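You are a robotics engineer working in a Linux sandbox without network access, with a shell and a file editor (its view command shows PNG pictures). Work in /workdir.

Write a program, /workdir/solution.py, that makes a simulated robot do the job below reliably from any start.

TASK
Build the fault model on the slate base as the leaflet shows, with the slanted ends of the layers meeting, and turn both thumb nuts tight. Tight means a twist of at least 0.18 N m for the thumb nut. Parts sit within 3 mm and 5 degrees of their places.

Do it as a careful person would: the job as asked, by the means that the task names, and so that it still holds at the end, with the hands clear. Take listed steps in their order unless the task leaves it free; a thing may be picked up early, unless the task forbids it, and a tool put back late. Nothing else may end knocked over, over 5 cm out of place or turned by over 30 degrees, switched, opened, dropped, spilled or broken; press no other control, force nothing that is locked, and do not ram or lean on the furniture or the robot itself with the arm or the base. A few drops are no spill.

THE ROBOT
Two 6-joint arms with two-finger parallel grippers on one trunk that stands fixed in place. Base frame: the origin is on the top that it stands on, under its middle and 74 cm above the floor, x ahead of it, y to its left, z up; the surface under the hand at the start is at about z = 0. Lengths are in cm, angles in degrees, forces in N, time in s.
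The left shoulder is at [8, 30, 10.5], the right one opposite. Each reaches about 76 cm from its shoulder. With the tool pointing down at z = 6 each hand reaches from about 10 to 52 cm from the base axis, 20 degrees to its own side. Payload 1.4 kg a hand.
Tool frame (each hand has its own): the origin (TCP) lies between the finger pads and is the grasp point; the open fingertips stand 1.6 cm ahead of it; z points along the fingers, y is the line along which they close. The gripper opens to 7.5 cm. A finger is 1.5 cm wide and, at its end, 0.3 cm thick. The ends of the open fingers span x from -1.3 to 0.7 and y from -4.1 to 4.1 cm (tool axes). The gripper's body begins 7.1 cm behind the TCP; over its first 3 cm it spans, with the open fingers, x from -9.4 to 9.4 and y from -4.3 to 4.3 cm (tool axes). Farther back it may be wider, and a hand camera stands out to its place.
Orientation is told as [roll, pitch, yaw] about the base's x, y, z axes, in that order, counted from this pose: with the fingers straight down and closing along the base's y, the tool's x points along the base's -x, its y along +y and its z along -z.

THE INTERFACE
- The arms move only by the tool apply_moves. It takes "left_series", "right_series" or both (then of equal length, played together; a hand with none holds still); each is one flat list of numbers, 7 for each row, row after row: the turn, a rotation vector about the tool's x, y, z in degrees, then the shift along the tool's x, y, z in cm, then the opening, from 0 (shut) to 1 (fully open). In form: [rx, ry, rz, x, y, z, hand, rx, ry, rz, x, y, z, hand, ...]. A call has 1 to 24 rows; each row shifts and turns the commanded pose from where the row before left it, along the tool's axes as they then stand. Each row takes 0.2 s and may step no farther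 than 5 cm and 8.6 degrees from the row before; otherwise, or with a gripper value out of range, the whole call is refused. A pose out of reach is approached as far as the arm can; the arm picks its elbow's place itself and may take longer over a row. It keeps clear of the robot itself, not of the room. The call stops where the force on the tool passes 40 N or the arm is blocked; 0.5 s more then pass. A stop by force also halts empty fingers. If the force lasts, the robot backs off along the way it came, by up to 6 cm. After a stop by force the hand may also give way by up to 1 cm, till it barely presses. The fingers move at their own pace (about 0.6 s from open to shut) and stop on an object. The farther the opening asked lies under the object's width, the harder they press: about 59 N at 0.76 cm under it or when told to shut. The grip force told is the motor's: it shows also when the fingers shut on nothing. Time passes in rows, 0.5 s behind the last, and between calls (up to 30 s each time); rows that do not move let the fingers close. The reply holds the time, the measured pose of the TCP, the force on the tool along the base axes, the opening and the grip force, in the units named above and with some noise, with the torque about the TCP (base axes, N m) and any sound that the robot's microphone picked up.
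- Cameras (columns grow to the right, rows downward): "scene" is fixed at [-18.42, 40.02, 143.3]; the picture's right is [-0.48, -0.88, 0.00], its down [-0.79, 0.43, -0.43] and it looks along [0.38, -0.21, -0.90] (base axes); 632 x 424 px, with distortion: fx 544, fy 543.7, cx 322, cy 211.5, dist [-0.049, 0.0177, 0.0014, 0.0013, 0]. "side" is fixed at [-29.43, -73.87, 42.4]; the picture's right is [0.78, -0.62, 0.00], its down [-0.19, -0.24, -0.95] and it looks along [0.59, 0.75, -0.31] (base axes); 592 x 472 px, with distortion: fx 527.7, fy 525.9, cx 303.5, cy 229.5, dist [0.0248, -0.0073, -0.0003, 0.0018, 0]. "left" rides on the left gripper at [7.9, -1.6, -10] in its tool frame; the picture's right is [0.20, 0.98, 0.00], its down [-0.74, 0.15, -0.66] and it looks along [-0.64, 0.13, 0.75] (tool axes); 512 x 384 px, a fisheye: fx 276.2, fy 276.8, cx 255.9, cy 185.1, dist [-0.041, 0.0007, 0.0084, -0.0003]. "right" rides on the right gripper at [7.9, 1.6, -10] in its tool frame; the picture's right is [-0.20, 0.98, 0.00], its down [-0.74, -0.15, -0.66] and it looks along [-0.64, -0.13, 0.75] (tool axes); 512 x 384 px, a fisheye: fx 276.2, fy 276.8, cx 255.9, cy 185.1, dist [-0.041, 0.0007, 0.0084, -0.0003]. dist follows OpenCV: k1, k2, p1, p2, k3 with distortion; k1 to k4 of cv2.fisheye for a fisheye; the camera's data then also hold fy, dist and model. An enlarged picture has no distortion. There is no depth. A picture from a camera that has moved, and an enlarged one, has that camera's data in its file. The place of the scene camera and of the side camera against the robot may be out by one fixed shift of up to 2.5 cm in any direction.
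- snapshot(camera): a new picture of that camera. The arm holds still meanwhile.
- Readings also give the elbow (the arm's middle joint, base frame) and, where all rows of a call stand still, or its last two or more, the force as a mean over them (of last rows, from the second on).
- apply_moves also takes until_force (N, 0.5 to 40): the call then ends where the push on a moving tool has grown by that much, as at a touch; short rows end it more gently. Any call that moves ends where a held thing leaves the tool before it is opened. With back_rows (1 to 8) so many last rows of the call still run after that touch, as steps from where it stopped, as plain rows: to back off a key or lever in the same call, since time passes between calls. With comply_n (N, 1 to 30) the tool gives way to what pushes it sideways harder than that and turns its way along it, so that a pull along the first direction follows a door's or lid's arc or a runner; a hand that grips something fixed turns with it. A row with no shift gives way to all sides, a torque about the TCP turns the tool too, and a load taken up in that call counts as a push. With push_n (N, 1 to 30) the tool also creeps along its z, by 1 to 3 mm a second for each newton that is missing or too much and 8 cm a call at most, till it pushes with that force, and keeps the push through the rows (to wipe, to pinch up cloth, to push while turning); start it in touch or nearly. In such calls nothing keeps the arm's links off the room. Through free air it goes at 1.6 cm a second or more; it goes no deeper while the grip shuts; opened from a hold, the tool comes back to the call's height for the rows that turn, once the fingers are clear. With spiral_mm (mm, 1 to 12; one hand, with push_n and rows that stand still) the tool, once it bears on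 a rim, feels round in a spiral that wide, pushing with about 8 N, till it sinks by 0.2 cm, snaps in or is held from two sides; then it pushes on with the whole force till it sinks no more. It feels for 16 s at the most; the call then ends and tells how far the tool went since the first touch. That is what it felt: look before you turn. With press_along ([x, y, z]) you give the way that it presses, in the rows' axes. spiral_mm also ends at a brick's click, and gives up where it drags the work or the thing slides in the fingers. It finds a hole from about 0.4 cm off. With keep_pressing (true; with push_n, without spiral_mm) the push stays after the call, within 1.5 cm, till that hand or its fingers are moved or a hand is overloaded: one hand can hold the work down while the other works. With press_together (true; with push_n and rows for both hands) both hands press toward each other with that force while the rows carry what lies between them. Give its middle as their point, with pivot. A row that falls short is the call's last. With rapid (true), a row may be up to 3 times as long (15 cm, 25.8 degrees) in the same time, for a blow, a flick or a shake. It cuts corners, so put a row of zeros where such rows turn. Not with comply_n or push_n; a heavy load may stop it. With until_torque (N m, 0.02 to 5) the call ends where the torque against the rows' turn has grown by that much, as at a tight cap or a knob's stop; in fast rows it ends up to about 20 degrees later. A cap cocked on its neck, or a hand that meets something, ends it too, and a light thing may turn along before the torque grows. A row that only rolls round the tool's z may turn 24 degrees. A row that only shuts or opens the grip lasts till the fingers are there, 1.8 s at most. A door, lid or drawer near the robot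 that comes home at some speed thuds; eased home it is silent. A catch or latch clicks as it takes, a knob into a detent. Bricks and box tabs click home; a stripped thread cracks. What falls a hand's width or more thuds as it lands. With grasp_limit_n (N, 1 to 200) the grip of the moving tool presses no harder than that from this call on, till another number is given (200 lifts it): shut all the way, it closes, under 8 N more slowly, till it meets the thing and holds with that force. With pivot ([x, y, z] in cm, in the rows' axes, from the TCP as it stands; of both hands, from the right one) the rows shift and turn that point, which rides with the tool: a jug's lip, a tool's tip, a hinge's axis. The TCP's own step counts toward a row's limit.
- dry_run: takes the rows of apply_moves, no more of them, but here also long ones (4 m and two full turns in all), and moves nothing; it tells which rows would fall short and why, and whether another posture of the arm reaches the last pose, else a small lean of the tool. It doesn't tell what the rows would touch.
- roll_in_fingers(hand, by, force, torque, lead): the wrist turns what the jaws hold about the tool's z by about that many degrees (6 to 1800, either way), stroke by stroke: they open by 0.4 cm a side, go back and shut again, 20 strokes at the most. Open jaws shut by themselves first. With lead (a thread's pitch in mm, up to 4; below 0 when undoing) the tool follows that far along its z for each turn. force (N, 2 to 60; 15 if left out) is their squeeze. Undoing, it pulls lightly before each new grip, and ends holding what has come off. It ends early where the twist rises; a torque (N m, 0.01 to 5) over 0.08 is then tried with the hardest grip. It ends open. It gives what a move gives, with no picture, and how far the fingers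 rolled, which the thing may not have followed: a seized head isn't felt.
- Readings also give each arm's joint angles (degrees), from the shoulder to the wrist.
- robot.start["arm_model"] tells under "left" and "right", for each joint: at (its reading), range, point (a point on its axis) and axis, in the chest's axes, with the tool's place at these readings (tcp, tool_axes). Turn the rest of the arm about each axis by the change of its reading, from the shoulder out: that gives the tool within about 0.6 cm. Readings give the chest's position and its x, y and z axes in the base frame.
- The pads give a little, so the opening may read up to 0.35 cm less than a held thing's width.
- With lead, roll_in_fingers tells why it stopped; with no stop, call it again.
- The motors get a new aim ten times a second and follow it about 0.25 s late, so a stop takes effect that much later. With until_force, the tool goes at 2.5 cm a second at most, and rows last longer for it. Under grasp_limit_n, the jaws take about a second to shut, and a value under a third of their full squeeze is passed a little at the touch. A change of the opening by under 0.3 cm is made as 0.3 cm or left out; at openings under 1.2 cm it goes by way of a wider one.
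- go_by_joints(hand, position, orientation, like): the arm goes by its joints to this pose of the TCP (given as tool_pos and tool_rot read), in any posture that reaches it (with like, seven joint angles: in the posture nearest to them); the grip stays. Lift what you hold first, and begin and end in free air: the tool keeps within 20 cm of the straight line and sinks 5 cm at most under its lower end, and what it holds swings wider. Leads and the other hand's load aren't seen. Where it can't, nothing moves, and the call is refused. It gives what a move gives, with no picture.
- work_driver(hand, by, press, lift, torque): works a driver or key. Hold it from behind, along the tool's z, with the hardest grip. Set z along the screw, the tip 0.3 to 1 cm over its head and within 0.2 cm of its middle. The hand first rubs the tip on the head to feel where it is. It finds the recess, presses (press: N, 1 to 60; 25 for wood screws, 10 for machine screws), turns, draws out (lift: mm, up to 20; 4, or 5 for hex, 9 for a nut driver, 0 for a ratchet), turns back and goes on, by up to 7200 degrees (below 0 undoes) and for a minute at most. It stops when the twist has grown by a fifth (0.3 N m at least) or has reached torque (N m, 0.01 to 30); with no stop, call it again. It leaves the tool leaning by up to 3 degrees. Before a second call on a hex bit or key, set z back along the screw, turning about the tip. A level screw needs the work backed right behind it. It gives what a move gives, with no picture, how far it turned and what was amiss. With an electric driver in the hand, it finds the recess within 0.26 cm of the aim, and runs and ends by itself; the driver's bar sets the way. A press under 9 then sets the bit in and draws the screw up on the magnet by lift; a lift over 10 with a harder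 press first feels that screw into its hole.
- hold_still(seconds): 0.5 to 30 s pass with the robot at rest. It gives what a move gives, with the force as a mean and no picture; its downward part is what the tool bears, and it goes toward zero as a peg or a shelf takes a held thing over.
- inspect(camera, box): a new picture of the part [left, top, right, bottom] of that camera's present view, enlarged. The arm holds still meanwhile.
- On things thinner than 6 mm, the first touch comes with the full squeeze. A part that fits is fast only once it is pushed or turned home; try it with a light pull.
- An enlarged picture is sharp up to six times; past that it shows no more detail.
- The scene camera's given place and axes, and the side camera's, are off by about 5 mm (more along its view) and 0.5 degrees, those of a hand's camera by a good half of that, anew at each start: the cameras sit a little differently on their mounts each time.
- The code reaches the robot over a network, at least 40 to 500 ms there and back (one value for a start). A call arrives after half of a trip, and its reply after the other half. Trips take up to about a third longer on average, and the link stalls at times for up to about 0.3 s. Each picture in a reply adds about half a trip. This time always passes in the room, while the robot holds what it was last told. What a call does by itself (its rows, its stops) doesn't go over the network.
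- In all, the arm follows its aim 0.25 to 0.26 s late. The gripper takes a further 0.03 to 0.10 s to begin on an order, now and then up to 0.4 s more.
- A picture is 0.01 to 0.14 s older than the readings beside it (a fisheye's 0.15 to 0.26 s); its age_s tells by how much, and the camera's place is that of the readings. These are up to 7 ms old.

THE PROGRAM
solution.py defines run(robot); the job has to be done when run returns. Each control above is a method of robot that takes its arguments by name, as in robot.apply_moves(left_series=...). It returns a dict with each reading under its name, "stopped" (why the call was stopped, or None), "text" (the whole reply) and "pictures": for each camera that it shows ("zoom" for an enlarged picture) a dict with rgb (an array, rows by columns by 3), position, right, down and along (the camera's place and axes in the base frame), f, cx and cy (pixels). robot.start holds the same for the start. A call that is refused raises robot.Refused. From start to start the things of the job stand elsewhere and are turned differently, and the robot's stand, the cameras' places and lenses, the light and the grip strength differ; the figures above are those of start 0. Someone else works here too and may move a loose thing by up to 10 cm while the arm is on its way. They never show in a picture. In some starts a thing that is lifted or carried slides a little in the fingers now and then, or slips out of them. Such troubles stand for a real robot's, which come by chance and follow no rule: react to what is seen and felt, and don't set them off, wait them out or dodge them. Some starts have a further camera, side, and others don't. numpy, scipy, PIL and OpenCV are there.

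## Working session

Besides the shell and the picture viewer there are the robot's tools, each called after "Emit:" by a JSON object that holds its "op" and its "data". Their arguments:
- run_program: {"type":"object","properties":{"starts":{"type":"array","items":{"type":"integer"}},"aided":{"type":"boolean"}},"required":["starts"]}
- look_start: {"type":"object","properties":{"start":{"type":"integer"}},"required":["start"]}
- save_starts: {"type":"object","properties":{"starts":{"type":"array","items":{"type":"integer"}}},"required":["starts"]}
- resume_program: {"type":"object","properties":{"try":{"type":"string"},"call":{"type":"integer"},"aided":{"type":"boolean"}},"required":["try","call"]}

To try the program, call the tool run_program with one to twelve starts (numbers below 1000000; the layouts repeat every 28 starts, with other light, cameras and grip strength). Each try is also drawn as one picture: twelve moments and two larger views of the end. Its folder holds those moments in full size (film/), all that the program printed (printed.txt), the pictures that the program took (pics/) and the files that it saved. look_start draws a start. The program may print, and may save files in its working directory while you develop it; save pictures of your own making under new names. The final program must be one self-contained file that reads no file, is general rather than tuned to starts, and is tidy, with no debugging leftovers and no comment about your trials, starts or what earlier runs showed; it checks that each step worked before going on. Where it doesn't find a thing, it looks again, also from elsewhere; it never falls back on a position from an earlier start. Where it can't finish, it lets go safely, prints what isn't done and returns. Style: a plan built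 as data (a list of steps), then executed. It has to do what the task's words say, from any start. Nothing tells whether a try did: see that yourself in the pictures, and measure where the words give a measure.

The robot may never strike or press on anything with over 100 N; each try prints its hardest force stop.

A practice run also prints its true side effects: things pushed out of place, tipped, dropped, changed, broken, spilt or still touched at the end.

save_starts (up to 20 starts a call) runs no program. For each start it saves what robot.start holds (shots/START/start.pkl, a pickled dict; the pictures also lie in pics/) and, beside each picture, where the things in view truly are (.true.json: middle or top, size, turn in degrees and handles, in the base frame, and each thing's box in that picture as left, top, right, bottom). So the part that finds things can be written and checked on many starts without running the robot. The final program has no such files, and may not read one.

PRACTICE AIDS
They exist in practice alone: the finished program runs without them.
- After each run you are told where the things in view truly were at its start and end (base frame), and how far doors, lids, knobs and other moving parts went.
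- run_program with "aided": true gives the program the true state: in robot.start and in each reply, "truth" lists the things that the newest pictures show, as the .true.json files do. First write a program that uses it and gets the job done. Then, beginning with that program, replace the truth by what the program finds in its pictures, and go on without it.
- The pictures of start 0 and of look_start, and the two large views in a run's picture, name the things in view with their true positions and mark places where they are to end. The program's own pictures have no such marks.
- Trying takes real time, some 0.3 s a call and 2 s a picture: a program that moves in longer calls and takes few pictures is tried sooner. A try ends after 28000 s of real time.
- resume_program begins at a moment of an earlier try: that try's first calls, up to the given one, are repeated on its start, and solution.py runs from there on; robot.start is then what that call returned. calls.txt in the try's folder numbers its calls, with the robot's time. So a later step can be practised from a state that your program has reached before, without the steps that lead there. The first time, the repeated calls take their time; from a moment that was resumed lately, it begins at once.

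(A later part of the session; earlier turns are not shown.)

View /tmp/a.png

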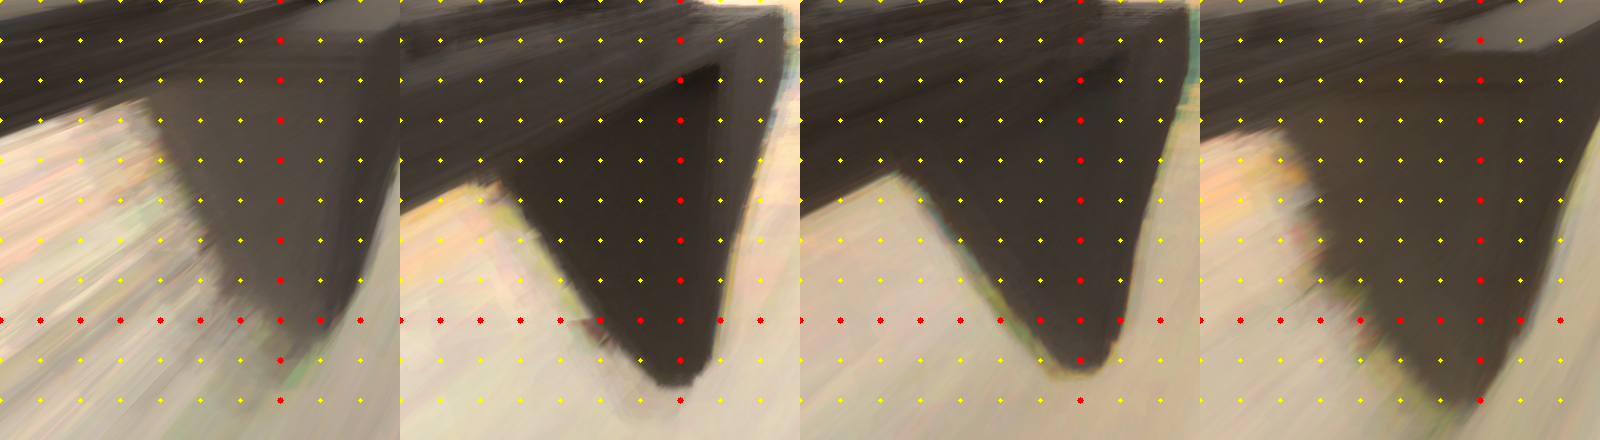

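```bash
cd /workdir && ls -la . src runs && cat build.sh && cat src/a_geom.py src/b_cam.py
```

```text
.:
total 76
drwxr-xr-x  7 agent agent  4096 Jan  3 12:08 .
drwxr-xr-x 22 root  root   4096 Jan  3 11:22 ..
-rw-r--r--  1 agent agent  3214 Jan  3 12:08 ba.py
-rwxr-xr-x  1 agent agent   198 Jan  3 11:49 build.sh
-rw-r--r--  1 agent agent  2115 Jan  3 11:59 dev.py
-rw-r--r--  1 agent agent   525 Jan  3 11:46 mont.py
drwxr-xr-x  2 agent agent  4096 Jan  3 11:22 pics
drwxr-xr-x  8 agent agent  4096 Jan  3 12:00 runs
drwxr-xr-x 30 agent agent  4096 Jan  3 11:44 shots
-rw-r--r--  1 agent agent 26674 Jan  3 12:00 solution.py
drwxr-xr-x  2 agent agent  4096 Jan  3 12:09 src
drwxr-xr-x  3 agent agent  4096 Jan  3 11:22 start0
-rw-r--r--  1 agent agent   973 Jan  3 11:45 tab.py

runs:
total 32
drwxr-xr-x 8 agent agent 4096 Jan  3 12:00 .
drwxr-xr-x 7 agent agent 4096 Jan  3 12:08 ..
drwxr-xr-x 3 agent agent 4096 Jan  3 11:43 002_start1
drwxr-xr-x 4 agent agent 4096 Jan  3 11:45 004_start1
drwxr-xr-x 4 agent agent 4096 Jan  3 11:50 005_start2
drwxr-xr-x 4 agent agent 4096 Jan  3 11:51 006_start19
drwxr-xr-x 4 agent agent 4096 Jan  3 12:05 007_start15
drwxr-xr-x 4 agent agent 4096 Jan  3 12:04 007_start19

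src:
total 56
drwxr-xr-x 2 agent agent 4096 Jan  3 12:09 .
drwxr-xr-x 7 agent agent 4096 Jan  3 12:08 ..
-rw-r--r-- 1 agent agent 4998 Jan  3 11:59 a_geom.py
-rw-r--r-- 1 agent agent 2711 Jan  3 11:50 b_cam.py
-rw-r--r-- 1 agent agent 5894 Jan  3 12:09 c_shapes.py
-rw-r--r-- 1 agent agent 7435 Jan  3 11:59 d_fit.py
-rw-r--r-- 1 agent agent 1700 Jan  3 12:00 e_room.py
-rw-r--r-- 1 agent agent 1800 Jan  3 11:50 x_base.py
-rw-r--r-- 1 agent agent 1340 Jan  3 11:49 x_exp1.py
-rw-r--r-- 1 agent agent 1207 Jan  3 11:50 x_exp2.py
-rw-r--r-- 1 agent agent 2201 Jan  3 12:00 x_exp3.py
#!/bin/bash
# usage: build.sh files...
cd /workdir/src; python3 - "$@" <<'P'
import sys
open('/workdir/solution.py','w').write('\n\n'.join(open(f).read().rstrip('\n')+'\n' for f in sys.argv[1:]))
P
import cmath
import itertools
import math

import numpy as np
import cv2
from scipy import ndimage
from scipy.optimize import least_squares
from scipy.spatial import ConvexHull
from scipy.spatial.transform import Rotation

# ---------------------------------------------------------------- geometry
# A pose is a 4 x 4 matrix, in cm.

DOWN = np.diag([-1.0, 1.0, -1.0])
UP = np.array([0.0, 0.0, 1.0])


def pose(R=None, p=(0, 0, 0)):
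    T = np.eye(4)
    if R is not None:
        T[:3, :3] = R
    T[:3, 3] = p
    return T


def shift(x=0.0, y=0.0, z=0.0):
    return pose(None, (x, y, z))


def rot(vector):
    """Rotation matrix of a rotation vector in degrees."""
    return cv2.Rodrigues(np.radians(np.asarray(vector, float)))[0]


def rotvec(R):
    return Rotation.from_matrix(R[:3, :3]).as_rotvec(degrees=True)


def turn(x=0.0, y=0.0, z=0.0):
    return pose(rot((x, y, z)))


def inv(T):
    R = T[:3, :3].T
    return pose(R, -R @ T[:3, 3])


def apply(T, points):
    return np.asarray(points, float) @ T[:3, :3].T + T[:3, 3]


def flat(x, y, yaw, z=0.0):
    return pose(rot((0, 0, yaw)), (x, y, z))


def yaw_of(T):
    return np.degrees(np.arctan2(T[1, 0], T[0, 0]))


def tilt_of(T):
    return np.degrees(np.arccos(np.clip(T[2, 2], -1, 1)))


def wrap(angle):
    return (angle + 180.0) % 360.0 - 180.0


def gap(A, B):
    """Distance and angle between two poses."""
    cos = (np.trace(A[:3, :3].T @ B[:3, :3]) - 1) / 2
    return np.linalg.norm(A[:3, 3] - B[:3, 3]), np.degrees(np.arccos(np.clip(cos, -1, 1)))


def blend(A, B, t):
    R = A[:3, :3] @ rot(t * rotvec(A[:3, :3].T @ B[:3, :3]))
    return pose(R, (1 - t) * A[:3, 3] + t * B[:3, 3])


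def tool_pose(reading, side):
    R = Rotation.from_euler("xyz", reading[side + "_tool_rot"], degrees=True).as_matrix()
    return pose(R @ DOWN, reading[side + "_tool_pos"])


class Kinematics:
    """One arm: a turning foot, three parallel hinges, a side hinge and a roll.

    Joint values count from the posture with the upper arm upright and the tool down.
    """

    USED = [0, 1, 3, 4, 5, 6]
    ZERO = np.array([0.0, 0.0, 90.0, 90.0, 90.0, 0.0])
    AXES = np.array([[0, 0, 1], [0, 1, 0], [0, 1, 0], [0, 1, 0], [1, 0, 0], [0, 0, 1]], float)

    def __init__(self, model, chest):
        at = np.array(model["at"])[self.USED]
        T, points, signs = np.eye(4), [], []
        for k, i in enumerate(self.USED):
            point, axis = np.array(model["point"][i]) + chest, np.array(model["axis"][i])
            points.append(apply(T, point))
            signs.append(np.sign(T[:3, :3] @ axis @ self.AXES[k]))
            R = rot(axis * (self.ZERO[k] - at[k]))
            T = T @ pose(R, point - R @ point)
        self.signs = np.array(signs)
        self.limits = np.sort((np.array(model["range"])[self.USED] - self.ZERO[:, None]) * self.signs[:, None])
        self.points = np.array(points)
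        self.points[:, 1] = points[0][1]
        self.points[4] = self.points[5] = (points[5][0], points[0][1], points[4][2])
        self.foot = self.points[0]
        self.home = pose(DOWN, apply(T, np.array(model["tcp"]) + chest))
        self.home[1, 3] = self.foot[1]
        self.wrist = apply(inv(self.home), self.points[4])

    def joints(self, reading):
        return (np.array(reading)[self.USED] - self.ZERO) * self.signs

    def frames(self, q):
        T, out = np.eye(4), []
        for point, axis, angle in zip(self.points, self.AXES, q):
            R = rot(axis * angle)
            T = T @ pose(R, point - R @ point)
            out.append(T)
        return out

    def forward(self, q):
        return self.frames(q)[-1] @ self.home

    def inverse(self, T):
        """Joint values for a tool pose, or None where the arm is too short."""
        P = self.points
        W = T[:3, :3] @ self.wrist + T[:3, 3]
        dx, dy = W[0] - P[0, 0], W[1] - P[0, 1]
        swing = math.atan2(dy, dx)
        c, s = math.cos(swing), math.sin(swing)
        M = np.array([[c, s, 0], [-s, c, 0], [0, 0, 1]]) @ T[:3, :3] @ DOWN
        side = math.asin(max(-1.0, min(1.0, -M[1, 2])))
        pitch, roll = math.atan2(M[0, 2], M[2, 2]), math.atan2(M[1, 0], M[1, 1])
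        upper, fore, hand = (complex(d[2], d[0]) for d in np.diff(P[1:5], axis=0))
        reach = complex(W[2] - P[1, 2], math.hypot(dx, dy) - P[1, 0] + P[0, 0]) - hand * cmath.exp(1j * pitch)
        cos = (abs(reach) ** 2 - abs(upper) ** 2 - abs(fore) ** 2) / (2 * abs(upper) * abs(fore))
        if abs(cos) >= 1:
            return None
        elbow = math.acos(cos) - cmath.phase(fore / upper)
        shoulder = cmath.phase(reach / (upper + fore * cmath.exp(1j * elbow)))
        return np.degrees([swing, shoulder, elbow, pitch - shoulder - elbow, side, roll])

    def margin(self, T):
        """Degrees that the tightest joint has to spare at a tool pose."""
        q = self.inverse(T)
        if q is None:
            return -90.0
        return min((q - self.limits[:, 0]).min(), (self.limits[:, 1] - q).min(), q[2] + 62.0)
# ---------------------------------------------------------------- cameras


class View:
    """A picture with its lens; T is the camera's pose (x right, y down, z along)."""

    def __init__(self, picture):
        self.rgb = np.ascontiguousarray(picture["rgb"])
        self.height, self.width = self.rgb.shape[:2]
        u, _, v = np.linalg.svd(np.array([picture["right"], picture["down"], picture["along"]], float).T)
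        self.T = pose(u @ v, picture["position"])
        self.f = np.array([picture["f"], picture.get("fy", picture["f"])], float)
        self.centre = np.array([picture["cx"], picture["cy"]], float)
        self.model = picture.get("model")
        self.dist = np.array(picture["dist"], float) if self.model else None

    def pixels(self, local):
        """Pixels of points that are given in the camera's own frame."""
        local = np.asarray(local, float)
        xy, z = local[..., :2], local[..., 2:]
        if self.model == "fisheye":
            r = np.maximum(np.linalg.norm(xy, axis=-1, keepdims=True), 1e-9)
            a = np.arctan2(r, z)
            k, a2 = self.dist, a * a
            xy = xy / r * a * (1 + a2 * (k[0] + a2 * (k[1] + a2 * (k[2] + a2 * k[3]))))
        else:
            xy = xy / np.maximum(z, 1e-3)
            if self.model:
                k1, k2, p1, p2, k3 = self.dist
                x, y = xy[..., 0], xy[..., 1]
                r2 = x * x + y * y
                gain = 1 + r2 * (k1 + r2 * (k2 + r2 * k3))
                xy = np.stack([x * gain + 2 * p1 * x * y + p2 * (r2 + 2 * x * x),
                               y * gain + p1 * (r2 + 2 * y * y) + 2 * p2 * x * y], -1)
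        return xy * self.f + self.centre

    def project(self, points):
        return self.pixels(apply(inv(self.T), points))

    def rays(self, pixels):
        """Unit directions, in the camera's own frame, of pixels."""
        pixels = np.asarray(pixels, float).reshape(-1, 2)
        xy = (pixels - self.centre) / self.f
        if self.model == "fisheye":
            r = np.maximum(np.linalg.norm(xy, axis=1, keepdims=True), 1e-9)
            a, k = r.copy(), self.dist
            for _ in range(8):
                a2 = a * a
                a = r / (1 + a2 * (k[0] + a2 * (k[1] + a2 * (k[2] + a2 * k[3]))))
            return np.hstack([xy / r * np.sin(a), np.cos(a)])
        if self.model:
            xy = cv2.undistortPoints(xy[:, None], np.eye(3), self.dist)[:, 0]
        out = np.hstack([xy, np.ones((len(xy), 1))])
        return out / np.linalg.norm(out, axis=1, keepdims=True)

    def on_plane(self, pixels, z=0.0):
        rays = self.rays(pixels) @ self.T[:3, :3].T
        return self.T[:3, 3] + rays * ((z - self.T[2, 3]) / rays[:, 2:])
```

```bash
cd /workdir && cat src/c_shapes.py src/d_fit.py src/e_room.py
```

```text
# ---------------------------------------------------------------- the kit
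# The base's frame lies on the table under its middle, x along the rods, the label toward -y.
# A layer's frame lies on its underside at the inner hole, x toward its square end.

SLATE = (27.0, 12.0, 2.0)
SLATE_BEVEL, SLATE_FEET = 0.03, 0.12
INNER_ROD, OUTER_ROD = 5.2, 9.0
INNER_TOP, OUTER_TOP = 13.37, 12.57
ROD_RADIUS = 0.275
WIDTH = 4.6
SQUARE_END = 5.3
HOLE_RADIUS = 0.375
SLANT = math.tan(math.radians(25))
FAULT_GAP = 0.08
THICKNESS = {"pink": 2.4, "red": 1.6, "black": 1.3, "blue": 1.6, "cream": 2.0, "yellow": 2.4, "green": 1.3}
STACKS = {-1: ("pink", "red", "black", "blue", "cream", "green"),
          1: ("red", "black", "blue", "cream", "yellow", "green")}
MODEL_TOP = SLATE[2] + sum(THICKNESS[colour] for colour in STACKS[1])
NUT_RADIUS, NUT_BOSS, NUT_HEIGHT = 1.3, 0.5, 1.45


class Solid:
    """The convex hull of some points."""

    def __init__(self, corners):
        self.corners = np.array(corners, float)
        self.planes = np.unique(np.round(ConvexHull(self.corners).equations, 5) + 0.0, axis=0)

    def height(self, points):
        """How far points lie outside the nearest face; below zero inside."""
        return (points @ self.planes[:, :3].T + self.planes[:, 3]).max(-1)

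    def hides(self, eye, points, grow=0.0):
        start = self.planes[:, :3] @ eye + self.planes[:, 3] - grow
        slope = (points - eye) @ self.planes[:, :3].T
        slope = np.where(np.abs(slope) < 1e-9, 1e-9, slope)
        t = -start / slope
        enter = np.where(slope < 0, t, 0).max(1)
        return enter < np.where(slope > 0, t, 1).min(1)

    def edges(self):
        on = np.abs(self.corners @ self.planes[:, :3].T + self.planes[:, 3]) < 1e-3
        pairs = itertools.combinations(range(len(self.corners)), 2)
        return [(self.corners[i], self.corners[j], self.planes[on[i] & on[j]])
                for i, j in pairs if (on[i] & on[j]).sum() == 2]


def box(x, y, z):
    return Solid(list(itertools.product(x, y, z)))


def line_marks(a, b, step, weight=1.0):
    """Rows of point, direction and weight along a straight edge."""
    a, b = np.asarray(a, float), np.asarray(b, float)
    length = np.linalg.norm(b - a)
    n = max(1, int(length / step))
    t = (np.arange(n)[:, None] + 0.75) / (n + 0.5)
    return np.hstack([a + t * (b - a), np.tile(np.r_[(b - a) / length, weight], (n, 1))])


def arc_marks(centre, radius, n, weight=1.0, middle=0.0, span=2 * np.pi):
    a = middle + span * ((np.arange(n) + 0.5) / n - 0.5)
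    c, s, o = np.cos(a), np.sin(a), np.zeros(n)
    return np.c_[centre[0] + radius * c, centre[1] + radius * s, centre[2] + o, -s, c, o, o + weight]


def flank_marks(eye, x, lower, upper, step, weight=1.0):
    """Both outlines of an upright cone or cylinder; lower and upper are (radius, height)."""
    toward = math.atan2(eye[1], eye[0] - x)
    half = math.acos(min(0.9, lower[0] / max(math.hypot(eye[1], eye[0] - x), 1e-6)))
    return [line_marks(*[(x + r * math.cos(a), r * math.sin(a), z) for r, z in (lower, upper)], step, weight)
            for a in (toward - half, toward + half)]


class Block:
    """A flat-faced thing that is seen by its edges."""

    def __init__(self, solid):
        self.solid = solid
        self.edges = solid.edges()

    def outline(self, eye, step):
        marks = []
        for a, b, planes in self.edges:
            facing = (planes[:, :3] @ eye + planes[:, 3]) / np.linalg.norm(eye - (a + b) / 2)
            if facing.max() > 0.04:
                marks.append(line_marks(a, b, step, 0.6 if facing.min() > 0.04 else 1.0))
        return marks


class Layer(Block):
    """One stratum; side is -1 for the leaflet's left block and 1 for its right one."""

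    def __init__(self, side, level):
        self.side, self.level, self.colour = side, level, STACKS[side][level]
        self.name = "%s %s layer" % ("left" if side < 0 else "right", self.colour)
        self.top = THICKNESS[self.colour]
        self.floor = SLATE[2] + sum(THICKNESS[colour] for colour in STACKS[side][:level])
        middle = (SLATE[2] + MODEL_TOP) / 2
        ends = [FAULT_GAP - INNER_ROD + side * SLANT * (middle - self.floor - z) for z in (0, self.top)]
        profile = [(ends[0], 0), (ends[1], self.top), (SQUARE_END, self.top), (SQUARE_END, 0)]
        super().__init__(Solid([(x, y, z) for x, z in profile for y in (-WIDTH / 2, WIDTH / 2)]))
        self.ends = ends
        self.middle = np.array([(min(ends) + SQUARE_END) / 2, 0, self.top / 2])
        self.seat = flat(side * INNER_ROD, 0, 0 if side > 0 else 180, self.floor)

    def holes(self, eye):
        z = self.top if eye[2] > self.top else 0.0
        return [arc_marks((x, 0, z), HOLE_RADIUS, 10, 0.7) for x in (0, OUTER_ROD - INNER_ROD)]

    def marks(self, eye, step):
        return np.vstack(self.outline(eye, step) + self.holes(eye))


class Base(Block):
    """The slate with its four rods."""

    name, colour = "slate base", "slate"
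    top = SLATE[2]
    middle = np.array([0, 0, SLATE[2] / 2])

    def __init__(self):
        x, y = SLATE[0] / 2 - SLATE_BEVEL, SLATE[1] / 2 - SLATE_BEVEL
        super().__init__(box((-x, x), (-y, y), (SLATE_FEET, SLATE[2])))

    def rods(self, eye, step):
        marks = []
        for x, top, cone, tip in ((INNER_ROD, INNER_TOP, 0.2, 0.19), (OUTER_ROD, OUTER_TOP, 0.45, 0.13)):
            for side in (-1, 1):
                marks += flank_marks(eye, side * x, (ROD_RADIUS, SLATE[2]), (ROD_RADIUS, top - cone), step, 0.5)
                away = math.atan2(-eye[1], side * x - eye[0])
                marks.append(arc_marks((side * x, 0, top), tip, 3, 1.0, away, 2.4))
                marks.append(arc_marks((side * x, 0, SLATE[2]), ROD_RADIUS, 3, 0.7, away + np.pi, 2.4))
        return marks

    def marks(self, eye, step):
        return np.vstack(self.outline(eye, step) + self.rods(eye, step))
# ---------------------------------------------------------------- fitting outlines to pictures


def nudge(d):
    """The pose of a small turn (degrees) and shift."""
    return pose(rot(d[:3]), d[3:])


def offset(A, B):
    D = inv(A) @ B
    return np.r_[rotvec(D), D[:3, 3]]


def tones(view):
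    if not hasattr(view, "tones"):
        view.tones = np.log(view.rgb.astype(np.float32) + 30)
    return view.tones


def sample(image, pixels):
    pixels = np.asarray(pixels, np.float32)
    return cv2.remap(image, pixels[..., 0], pixels[..., 1], cv2.INTER_LINEAR, borderMode=cv2.BORDER_REPLICATE)


def in_picture(view, pixels, border=3):
    x, y = pixels[..., 0], pixels[..., 1]
    inside = (x > border) & (y > border) & (x < view.width - 1 - border) & (y < view.height - 1 - border)
    if view.model == "fisheye":
        inside &= np.hypot(x - view.width / 2, y - view.height / 2) < 0.53 * view.width
    return inside


def visible_marks(view, shape, T, blockers, spacing):
    """Marks on the edges of a shape at pose T (camera frame) that no blocker hides."""
    eye = inv(T)[:3, 3]
    step = spacing * np.linalg.norm(eye - shape.middle) / view.f[0]
    marks = shape.marks(eye, step)
    points = apply(T, marks[:, :3])
    keep = in_picture(view, view.pixels(points)) & (points[:, 2] > 1)
    for solid, at, grow in blockers:
        back = inv(at)
        keep &= ~solid.hides(back[:3, 3], apply(back, points), grow)
    return marks[keep]


def marks_in_view(view, marks, T):
    pixels = view.pixels(apply(T, marks[:, :3]))
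    along = view.pixels(apply(T, marks[:, :3] + 0.02 * marks[:, 3:6])) - pixels
    along /= np.maximum(np.linalg.norm(along, axis=1, keepdims=True), 1e-9)
    return pixels, along, along[:, ::-1] * (1, -1)


def find_steps(view, pixels, along, normal, reach, blur):
    """The steps in colour across each mark: their distances from it and their weights."""
    pad = int(4 * blur) + 2
    s = np.arange(-reach - pad, reach + pad + 0.1, 0.5)
    grid = pixels[:, None] + s[None, :, None] * normal[:, None]
    profile = np.mean([sample(tones(view), grid + t * blur * along[:, None]) for t in (-1.5, -0.5, 0.5, 1.5)], 0)
    sharp, broad = (np.linalg.norm(ndimage.gaussian_filter1d(profile, k * blur, axis=1, order=1), axis=2) * blur * n
                    for k, n in ((1.2, 5.0), (4.0, 10.0)))
    left, mid, right = sharp[:, :-2], sharp[:, 1:-1], sharp[:, 2:]
    peak = (mid > left) & (mid >= right) & (np.abs(s[1:-1]) <= reach)
    where = s[1:-1] + 0.25 * (left - right) / np.minimum(left - 2 * mid + right, -1e-6)
    power = np.sqrt(mid * np.minimum(broad[:, 1:-1], 2 * mid)) * peak
    best = np.argsort(-power, axis=1)[:, :5]
    power = np.take_along_axis(power, best, 1)
    return np.take_along_axis(where, best, 1) * (power > 0), power ** 2 / (power ** 2 + 0.12 ** 2)


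class Fit:
    """A pose in the camera's frame, what the picture tells about it, and the share of edges found."""

    def __init__(self, T, information, score, count):
        self.T, self.information, self.score, self.count = T, information, score, count

    def spread(self, point, loose=(30, 30, 30, 10, 10, 10)):
        """The standard error, along the shape's axes, of one of its points."""
        J = np.c_[np.cross(np.eye(3), point).T * np.pi / 180, np.eye(3)]
        return np.sqrt(np.diag(J @ np.linalg.inv(self.information + np.diag(np.array(loose) ** -2.0)) @ J.T))


def fit_edges(view, shape, T, loose, reach=8.0, blockers=(), blur=1.0, prior=None):
    """Move a shape from pose T (camera frame) till its edges lie on those in the picture.

    loose gives the leeway about the prior pose: degrees about, then cm along the shape's axes.
    """
    prior = T if prior is None else prior
    stiff = np.diag(np.array(loose, float) ** -2)
    fine = 0.8 * blur
    widths = [max(fine, w) for w in (reach / 1.5, reach / 2.5, reach / 4.5)] + [1.3 * fine, fine]
    for stage, width in enumerate(widths):
        marks = visible_marks(view, shape, T, blockers, 5 * blur)
        if len(marks) < 8:
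            return Fit(T, np.zeros((6, 6)), 0.0, 0)
        pixels, along, normal = marks_in_view(view, marks, T)
        where, weight = find_steps(view, pixels, along, normal, max(reach if stage == 0 else 2.5 * width, 3), blur)
        J = np.stack([((view.pixels(apply(T @ nudge(d), marks[:, :3])) - pixels) * normal).sum(1) / 0.01
                      for d in 0.01 * np.eye(6)], 1)
        away, d = offset(prior, T), np.zeros(6)
        for _ in range(5):
            miss = where - (J @ d)[:, None]
            pull = weight * np.exp(-0.5 * (miss / width) ** 2)
            total = pull.sum(1)
            w = marks[:, 6] * total / (total + 0.3) / width ** 2
            information = J.T @ (J * w[:, None])
            aim = (pull * miss).sum(1) / np.maximum(total, 1e-9)
            d += np.linalg.solve(information + stiff, J.T @ (w * aim) - stiff @ (away + d))
        T = T @ nudge(d)
    found = (weight * np.exp(-0.5 * ((where - (J @ d)[:, None]) / (1.5 * fine)) ** 2)).max(1)
    fit = Fit(T, information, float(np.average(found, weights=marks[:, 6])), len(marks))
    fit.marks, fit.found = marks, found
    return fit


def edge_scores(view, marks, T, moves, blur):
    """How well the marks lie on edges for each move (camera frame) of the shape at pose T."""
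    key = "tensor %.1f" % blur
    if not hasattr(view, key):
        smooth = cv2.GaussianBlur(tones(view), (0, 0), blur)
        gx, gy = (cv2.Sobel(smooth, cv2.CV_32F, *d) * (0.3 * blur) for d in ((1, 0), (0, 1)))
        setattr(view, key, np.dstack([(gx * gx).sum(2), (gx * gy).sum(2), (gy * gy).sum(2)]))
    normal = marks_in_view(view, marks, T)[2]
    points = np.einsum("kij,nj->kni", moves[:, :3, :3], apply(T, marks[:, :3])) + moves[:, None, :3, 3]
    pixels = view.pixels(points)
    g = sample(getattr(view, key), pixels)
    nx, ny = normal.T
    across = g[..., 0] * nx * nx + 2 * g[..., 1] * nx * ny + g[..., 2] * ny * ny
    across = np.maximum(0, 3 * across - 2 * (g[..., 0] + g[..., 2]))
    return np.average(across / (across + 0.15 ** 2) * in_picture(view, pixels), axis=1, weights=marks[:, 6])


def search_edges(view, shape, T, span, swivel=0.0, blockers=(), blur=1.0, count=3):
    """The best few poses of a shape within span pixels and swivel degrees (about its z) of pose T."""
    pitch = 2.0 * blur
    shifts = np.arange(-span, span + 0.1, pitch)
    centre = apply(T, shape.middle)
    right = np.cross((0, 1, 0), centre)
    right /= np.linalg.norm(right)
    down = np.cross(centre, right) / np.linalg.norm(centre)
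    grid = np.stack(np.meshgrid(shifts, shifts, indexing="ij"), -1).reshape(-1, 2) / view.f[0]
    moves = np.tile(np.eye(4), (len(grid), 1, 1))
    moves[:, :3, :3] = Rotation.from_rotvec(grid[:, :1] * down + grid[:, 1:] * right).as_matrix()
    poses = [T @ shift(*shape.middle) @ turn(z=a) @ shift(*-shape.middle)
             for a in np.linspace(-swivel, swivel, 1 + 2 * int(np.ceil(swivel / 3.0)))]
    scores = np.zeros((len(poses), len(shifts), len(shifts)))
    for k, P in enumerate(poses):
        marks = visible_marks(view, shape, P, blockers, 8 * blur)
        if len(marks) >= 8:
            scores[k] = edge_scores(view, marks, P, moves, 1.6 * blur).reshape(scores.shape[1:])
    peaks = (scores * (scores == ndimage.maximum_filter(scores, 5))).ravel()
    return [moves[i % len(moves)] @ poses[i // len(moves)] for i in np.argsort(-peaks)[:count]]
# ---------------------------------------------------------------- the robot's shape

FULL_OPENING = 7.5
CAMERA = np.array([7.9, 1.6, -10.0])


def chain(a, b, n):
    return np.linspace(np.array(a, float), np.array(b, float), n)


def hand_balls(opening):
    """Balls (x, y, z, radius) in the tool's frame that cover the fingers, body, motor and camera."""
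    y = opening / 2
    finger = np.vstack([chain((0.2, y + 0.2, 1.3, 0.3), (0.0, y + 1.1, -6.0, 1.3), 7),
                        chain((-0.5, y + 0.2, 1.3, 0.3), (-4.0, y + 0.9, -5.0, 1.3), 6),
                        chain((-6.3, y + 1.0, -6.4, 1.3), (-8.5, y + 1.0, -6.8, 1.3), 2)])
    body = [(x, v, -8.1, 1.4) for x in np.linspace(-8.4, -0.3, 5) for v in (-3.2, -1.1, 1.1, 3.2)]
    rest = [(-4.4, 0, -11.5, 3.3), (-4.4, 0, -15, 3.6), (-8, 0, -10.5, 2), (8.3, 1.6, -10.6, 1.8),
            (8.3, -1.6, -10.6, 1.8)]
    return np.vstack([finger, finger * (1, -1, 1, 1), body, rest, chain((0, 0, -12, 1.2), (6, 0, -11.2, 1.6), 4)])


def link_balls(kin, q):
    """Balls along the upper arm, forearm and wrist."""
    frames = kin.frames(q)
    shoulder, elbow, bend, wrist = (apply(frames[i], kin.points[i]) for i in range(1, 5))
    knuckle = apply(frames[2], kin.points[2] + (6, 0, 6))
    return np.vstack([chain((*shoulder, 5.5), (*elbow, 5.5), 5), chain((*knuckle, 5), (*bend, 4.5), 5),
                      [(*wrist, 5.5)]])


def moved(T, balls):
    return np.c_[apply(T, balls[:, :3]), balls[:, 3]]


LEAFLET = (42.0, 19.3, 26.5)
LEAFLET_SOLID = Solid([(x, y, z) for x in (-21, 21) for y, z in ((-9.7, 0), (9.7, 0), (0, 26.5), (9.7, 26.5))])
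RODS_SOLID = box((-OUTER_ROD - 0.4, OUTER_ROD + 0.4), (-0.4, 0.4), (0, INNER_TOP))
```

```bash
cd /workdir && cat src/x_base.py dev.py ba.py
```

```text
import pickle, json
np.set_printoptions(precision=2,suppress=True,linewidth=170)
LOG=open('log.txt','w')
def log(*a): print(*a,file=LOG,flush=True)
class XArm:
    def __init__(s,robot,side):
        s.robot=robot;s.side=side;r=robot.start
        s.K=Kinematics(r['arm_model'][side],np.array(r['chest position']))
        s.cmd=tool_pose(r,side); s.grip=1.0; s.r=r
    def rows(s,path):
        out=[];P=s.cmd
        for Q in path:
            D=inv(P)@Q; out.append([float(v) for v in list(rotvec(D))+list(D[:3,3])+[s.grip]]); P=Q
        return out
    def play(s,path,**kw):
        for i in range(0,len(path),24):
            ch=path[i:i+24]
            s.r=s.robot.apply_moves(**{s.side+'_series':sum(s.rows(ch),[])},**kw); s.cmd=ch[-1]
            if s.r['stopped']: log('STOP',s.r['stopped']); break
            if 'out of reach' in s.r['text']: log([l for l in s.r['text'].split('\n') if 'reach' in l])
        s.T=tool_pose(s.r,s.side)
        return s.r
    def line(s,T,step=4.0,ang=8.0,**kw):
        d,a=gap(s.cmd,T); n=max(1,int(np.ceil(max(d/step,a/ang))))
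        return s.play([blend(s.cmd,T,k/n) for k in range(1,n+1)],**kw)
    def joint(s,T):
        q0,q1=s.K.inverse(s.cmd),s.K.inverse(T)
        assert s.K.margin(T)>0,(s.K.margin(T),q1)
        n=1
        while True:
            path=[s.K.forward(q0+(q1-q0)*k/n) for k in range(1,n+1)]
            g=np.array([gap(a,b) for a,b in zip([s.cmd]+path,path)])
            if g[:,0].max()<4.5 and g[:,1].max()<8.3: break
            n+=1
        return s.play(path)
def zoom_at(robot,cam,view,p,half):
    c=view.project(np.array(p,float)); 
    w=half; h=half*view.height/view.width
    b=[max(0,c[0]-w),max(0,c[1]-h),min(view.width,c[0]+w),min(view.height,c[1]+h)]
    return robot.inspect(camera=cam,box=[int(v) for v in b])
import sys,json,glob,pickle,os
import numpy as np, cv2
from PIL import Image
np.set_printoptions(precision=2,suppress=True,linewidth=170)
def load_src(*files):
    g={}
    for f in files:
        exec(compile(open('/workdir/src/'+f).read(),f,'exec'),g)
    return g
def pic(path):
    path=path.replace('.png','').replace('.json','')
    p=json.load(open(path+'.json')); p['rgb']=np.array(Image.open(path+'.png').convert('RGB'))
    return p
def last(): return sorted(glob.glob('/workdir/runs/*'))[-1]
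def crop(path,box,scale,out):
    im=Image.open(path).crop(box); im.resize((im.width*scale,im.height*scale),Image.BICUBIC).save(out)
def tile(ims,out,cols=2):
    w=max(i.shape[1] for i in ims);h=max(i.shape[0] for i in ims)
    M=np.zeros((h*((len(ims)+cols-1)//cols),w*cols,3),np.uint8)
    for k,i in enumerate(ims): M[(k//cols)*h:(k//cols)*h+i.shape[0],(k%cols)*w:(k%cols)*w+i.shape[1]]=i
    Image.fromarray(M).save(out)
def draw(view,fits,scale=1):
    im=cv2.resize(view.rgb,None,fx=scale,fy=scale,interpolation=cv2.INTER_CUBIC)
    for f in fits:
        if not f.count: continue
        px=view.pixels(f.marks[:,:3]@f.T[:3,:3].T+f.T[:3,3])
        for p,s in zip(px,f.found):
            cv2.circle(im,tuple(int(round(v*16)) for v in ((p+0.5)*scale-0.5)),16,(0,255,0) if s>0.4 else (255,0,0),-1,cv2.LINE_AA,4)
    return im
def truth_parts(g,things):
    """[(shape, world pose)] from a truth list"""
    out=[]
    L=[g['Layer'](s,k) for s in(-1,1) for k in range(6)]
    for t in things:
        if t['name']=='slate base': out.append((g['Base'](),g['flat'](*t['centre'][:2],t['yaw'])))
        elif t['name'].endswith(' layer'):
            l=min([l for l in L if l.colour==t['name'].split()[0]],key=lambda l:abs(g['SQUARE_END']-min(l.ends)-t['size'][0]))
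            out.append((l,g['flat'](*t['centre'][:2],t['yaw']+(180 if l.side<0 else 0),t['centre'][2])@g['shift'](*-l.middle)))
    return out
def truth(s):
    th={}
    for f in glob.glob(f'/workdir/shots/{s}/pics/*.true.json'):
        for t in json.load(open(f))['things']: th[(t['name'],tuple(t['centre']))]=t
    return list(th.values())
import sys,time; sys.path.insert(0,'/workdir')
from dev import *
g=load_src('a_geom.py','b_cam.py','c_shapes.py','d_fit.py','e_room.py'); globals().update(g)
def gripper_blockers(opening,Tc):
    y=opening/2
    out=[]
    for s in(-1,1):
        out.append((Solid([(x,s*(y+t),z) for x,z,th in((0.6,1.6,0.3),(-0.7,1.6,0.3),(0.9,-7,2.3),(-9.4,-7,2.3)) for t in(0,th)]),Tc,0.4))
    out.append((box((-9.4,0.9),(-4.5,4.5),(-20,-6.6)),Tc,0.4))
    return out
def adj(T):
    R,p=T[:3,:3],T[:3,3]; A=np.zeros((6,6)); A[:3,:3]=A[3:,3:]=R; A[3:,:3]=np.cross(np.eye(3),p)@R*np.pi/180; return A
def measure(v,C,parts,bl,reach):
    out=[]
    for k,(sh,W) in enumerate(parts):
        T=inv(C)@W
        if apply(T,sh.middle)[2]<3 or np.linalg.norm(apply(T,sh.middle))>55: continue
        b=bl+[(s2.solid,inv(C)@W2,0.1) for s2,W2 in parts if s2 is not sh]
        f=fit_edges(v,sh,T,(.7,.7,1,.3,.3,.3),reach,b)
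        if f.count>25 and f.score>0.6: out.append((k,f,T))
    return out
def solve(Cs,Ws,obs,W0):
    # linear BA in world-frame twists
    n=len(Cs);m=len(Ws); N=6*n+6*m
    for it in range(4):
        H=np.zeros((N,N));b=np.zeros(N)
        for i,k,Tm,I in obs:
            e=offset(Tm,inv(Cs[i])@Ws[k]); c=e@I@e; w=1/(1+c/20)
            J=np.c_[-adj(inv(Ws[k])@Cs[i]),np.eye(6)]; idx=np.r_[6*i:6*i+6,6*n+6*k:6*n+6*k+6]
            H[np.ix_(idx,idx)]+=w*J.T@I@J; b[idx]-=w*J.T@I@e
        for k in range(m):
            s=np.array([.001,.001,.3,.06,.06,.001])**-2; idx=np.r_[6*n+6*k:6*n+6*k+6]
            H[idx,idx]+=s; b[idx]-=s*offset(W0[k],Ws[k])
        d=np.linalg.solve(H+1e-2*np.eye(N),b)
        Cs=[C@nudge(d[6*i:6*i+6]) for i,C in enumerate(Cs)]; Ws=[W@nudge(d[6*n+6*k:6*n+6*k+6]) for k,W in enumerate(Ws)]
    return Cs,Ws,[np.linalg.inv(np.linalg.inv(H+1e-2*np.eye(N))[6*i:6*i+6,6*i:6*i+6]) for i in range(0)],H
if __name__=='__main__':
  run=sys.argv[1]
  data,zooms,st=pickle.load(open(f'/workdir/runs/{run}/cal.pkl','rb'))
  res,W,_=pickle.load(open(f'/tmp/{run}.pkl','rb'))
  parts=truth_parts(g,st['truth']); W0=[w for s,w in parts]
  Cs=[W@inv(x[3]) for x in res]; V=[View(p) for s,r,p in data]
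  BL=[gripper_blockers(7.5,inv(v.T)@tool_pose(r,s)) for v,(s,r,p) in zip(V,data)]
  for reach in (9,5,3):
    obs=[];allf=[]
    for i,v in enumerate(V):
        ms=measure(v,Cs[i],parts,BL[i],reach); allf.append(ms)
        for k,f,T in ms:
            # remove the prior's pull
            S=np.diag(np.array((.7,.7,1,.3,.3,.3))**-2); I=f.information
            obs.append((i,k,f.T@nudge(np.linalg.solve(I+0.05*S,S@offset(T,f.T))*0.95),I))
    Cs,Ws,_,H=solve(Cs,[w for s,w in parts],obs,W0); parts=[(s,w) for (s,_),w in zip(parts,Ws)]
    chi=np.array([(k,(lambda e:e@I@e)(offset(Tm,inv(Cs[i])@Ws[k]))) for i,k,Tm,I in obs])
    print(reach,len(obs),'chi',np.array([np.median(chi[chi[:,0]==k,1]) for k in range(len(parts)) if (chi[:,0]==k).any()]))
  print(np.array([offset(a,b)[2:5] for a,b in zip(W0,Ws)]).T)
  pickle.dump(([(s,r,v.T,C,H[6*i:6*i+6,6*i:6*i+6]) for i,((s,r,p),v,C) in enumerate(zip(data,V,Cs))],Ws,st),open(f'/tmp/{run}_ba.pkl','wb'))
  E=np.array([offset(inv(C)@Ws[0],x[3]) for C,x in zip(Cs,res)]); print('base-only vs joint',np.median(E,0),1.48*np.median(np.abs(E),0))
```

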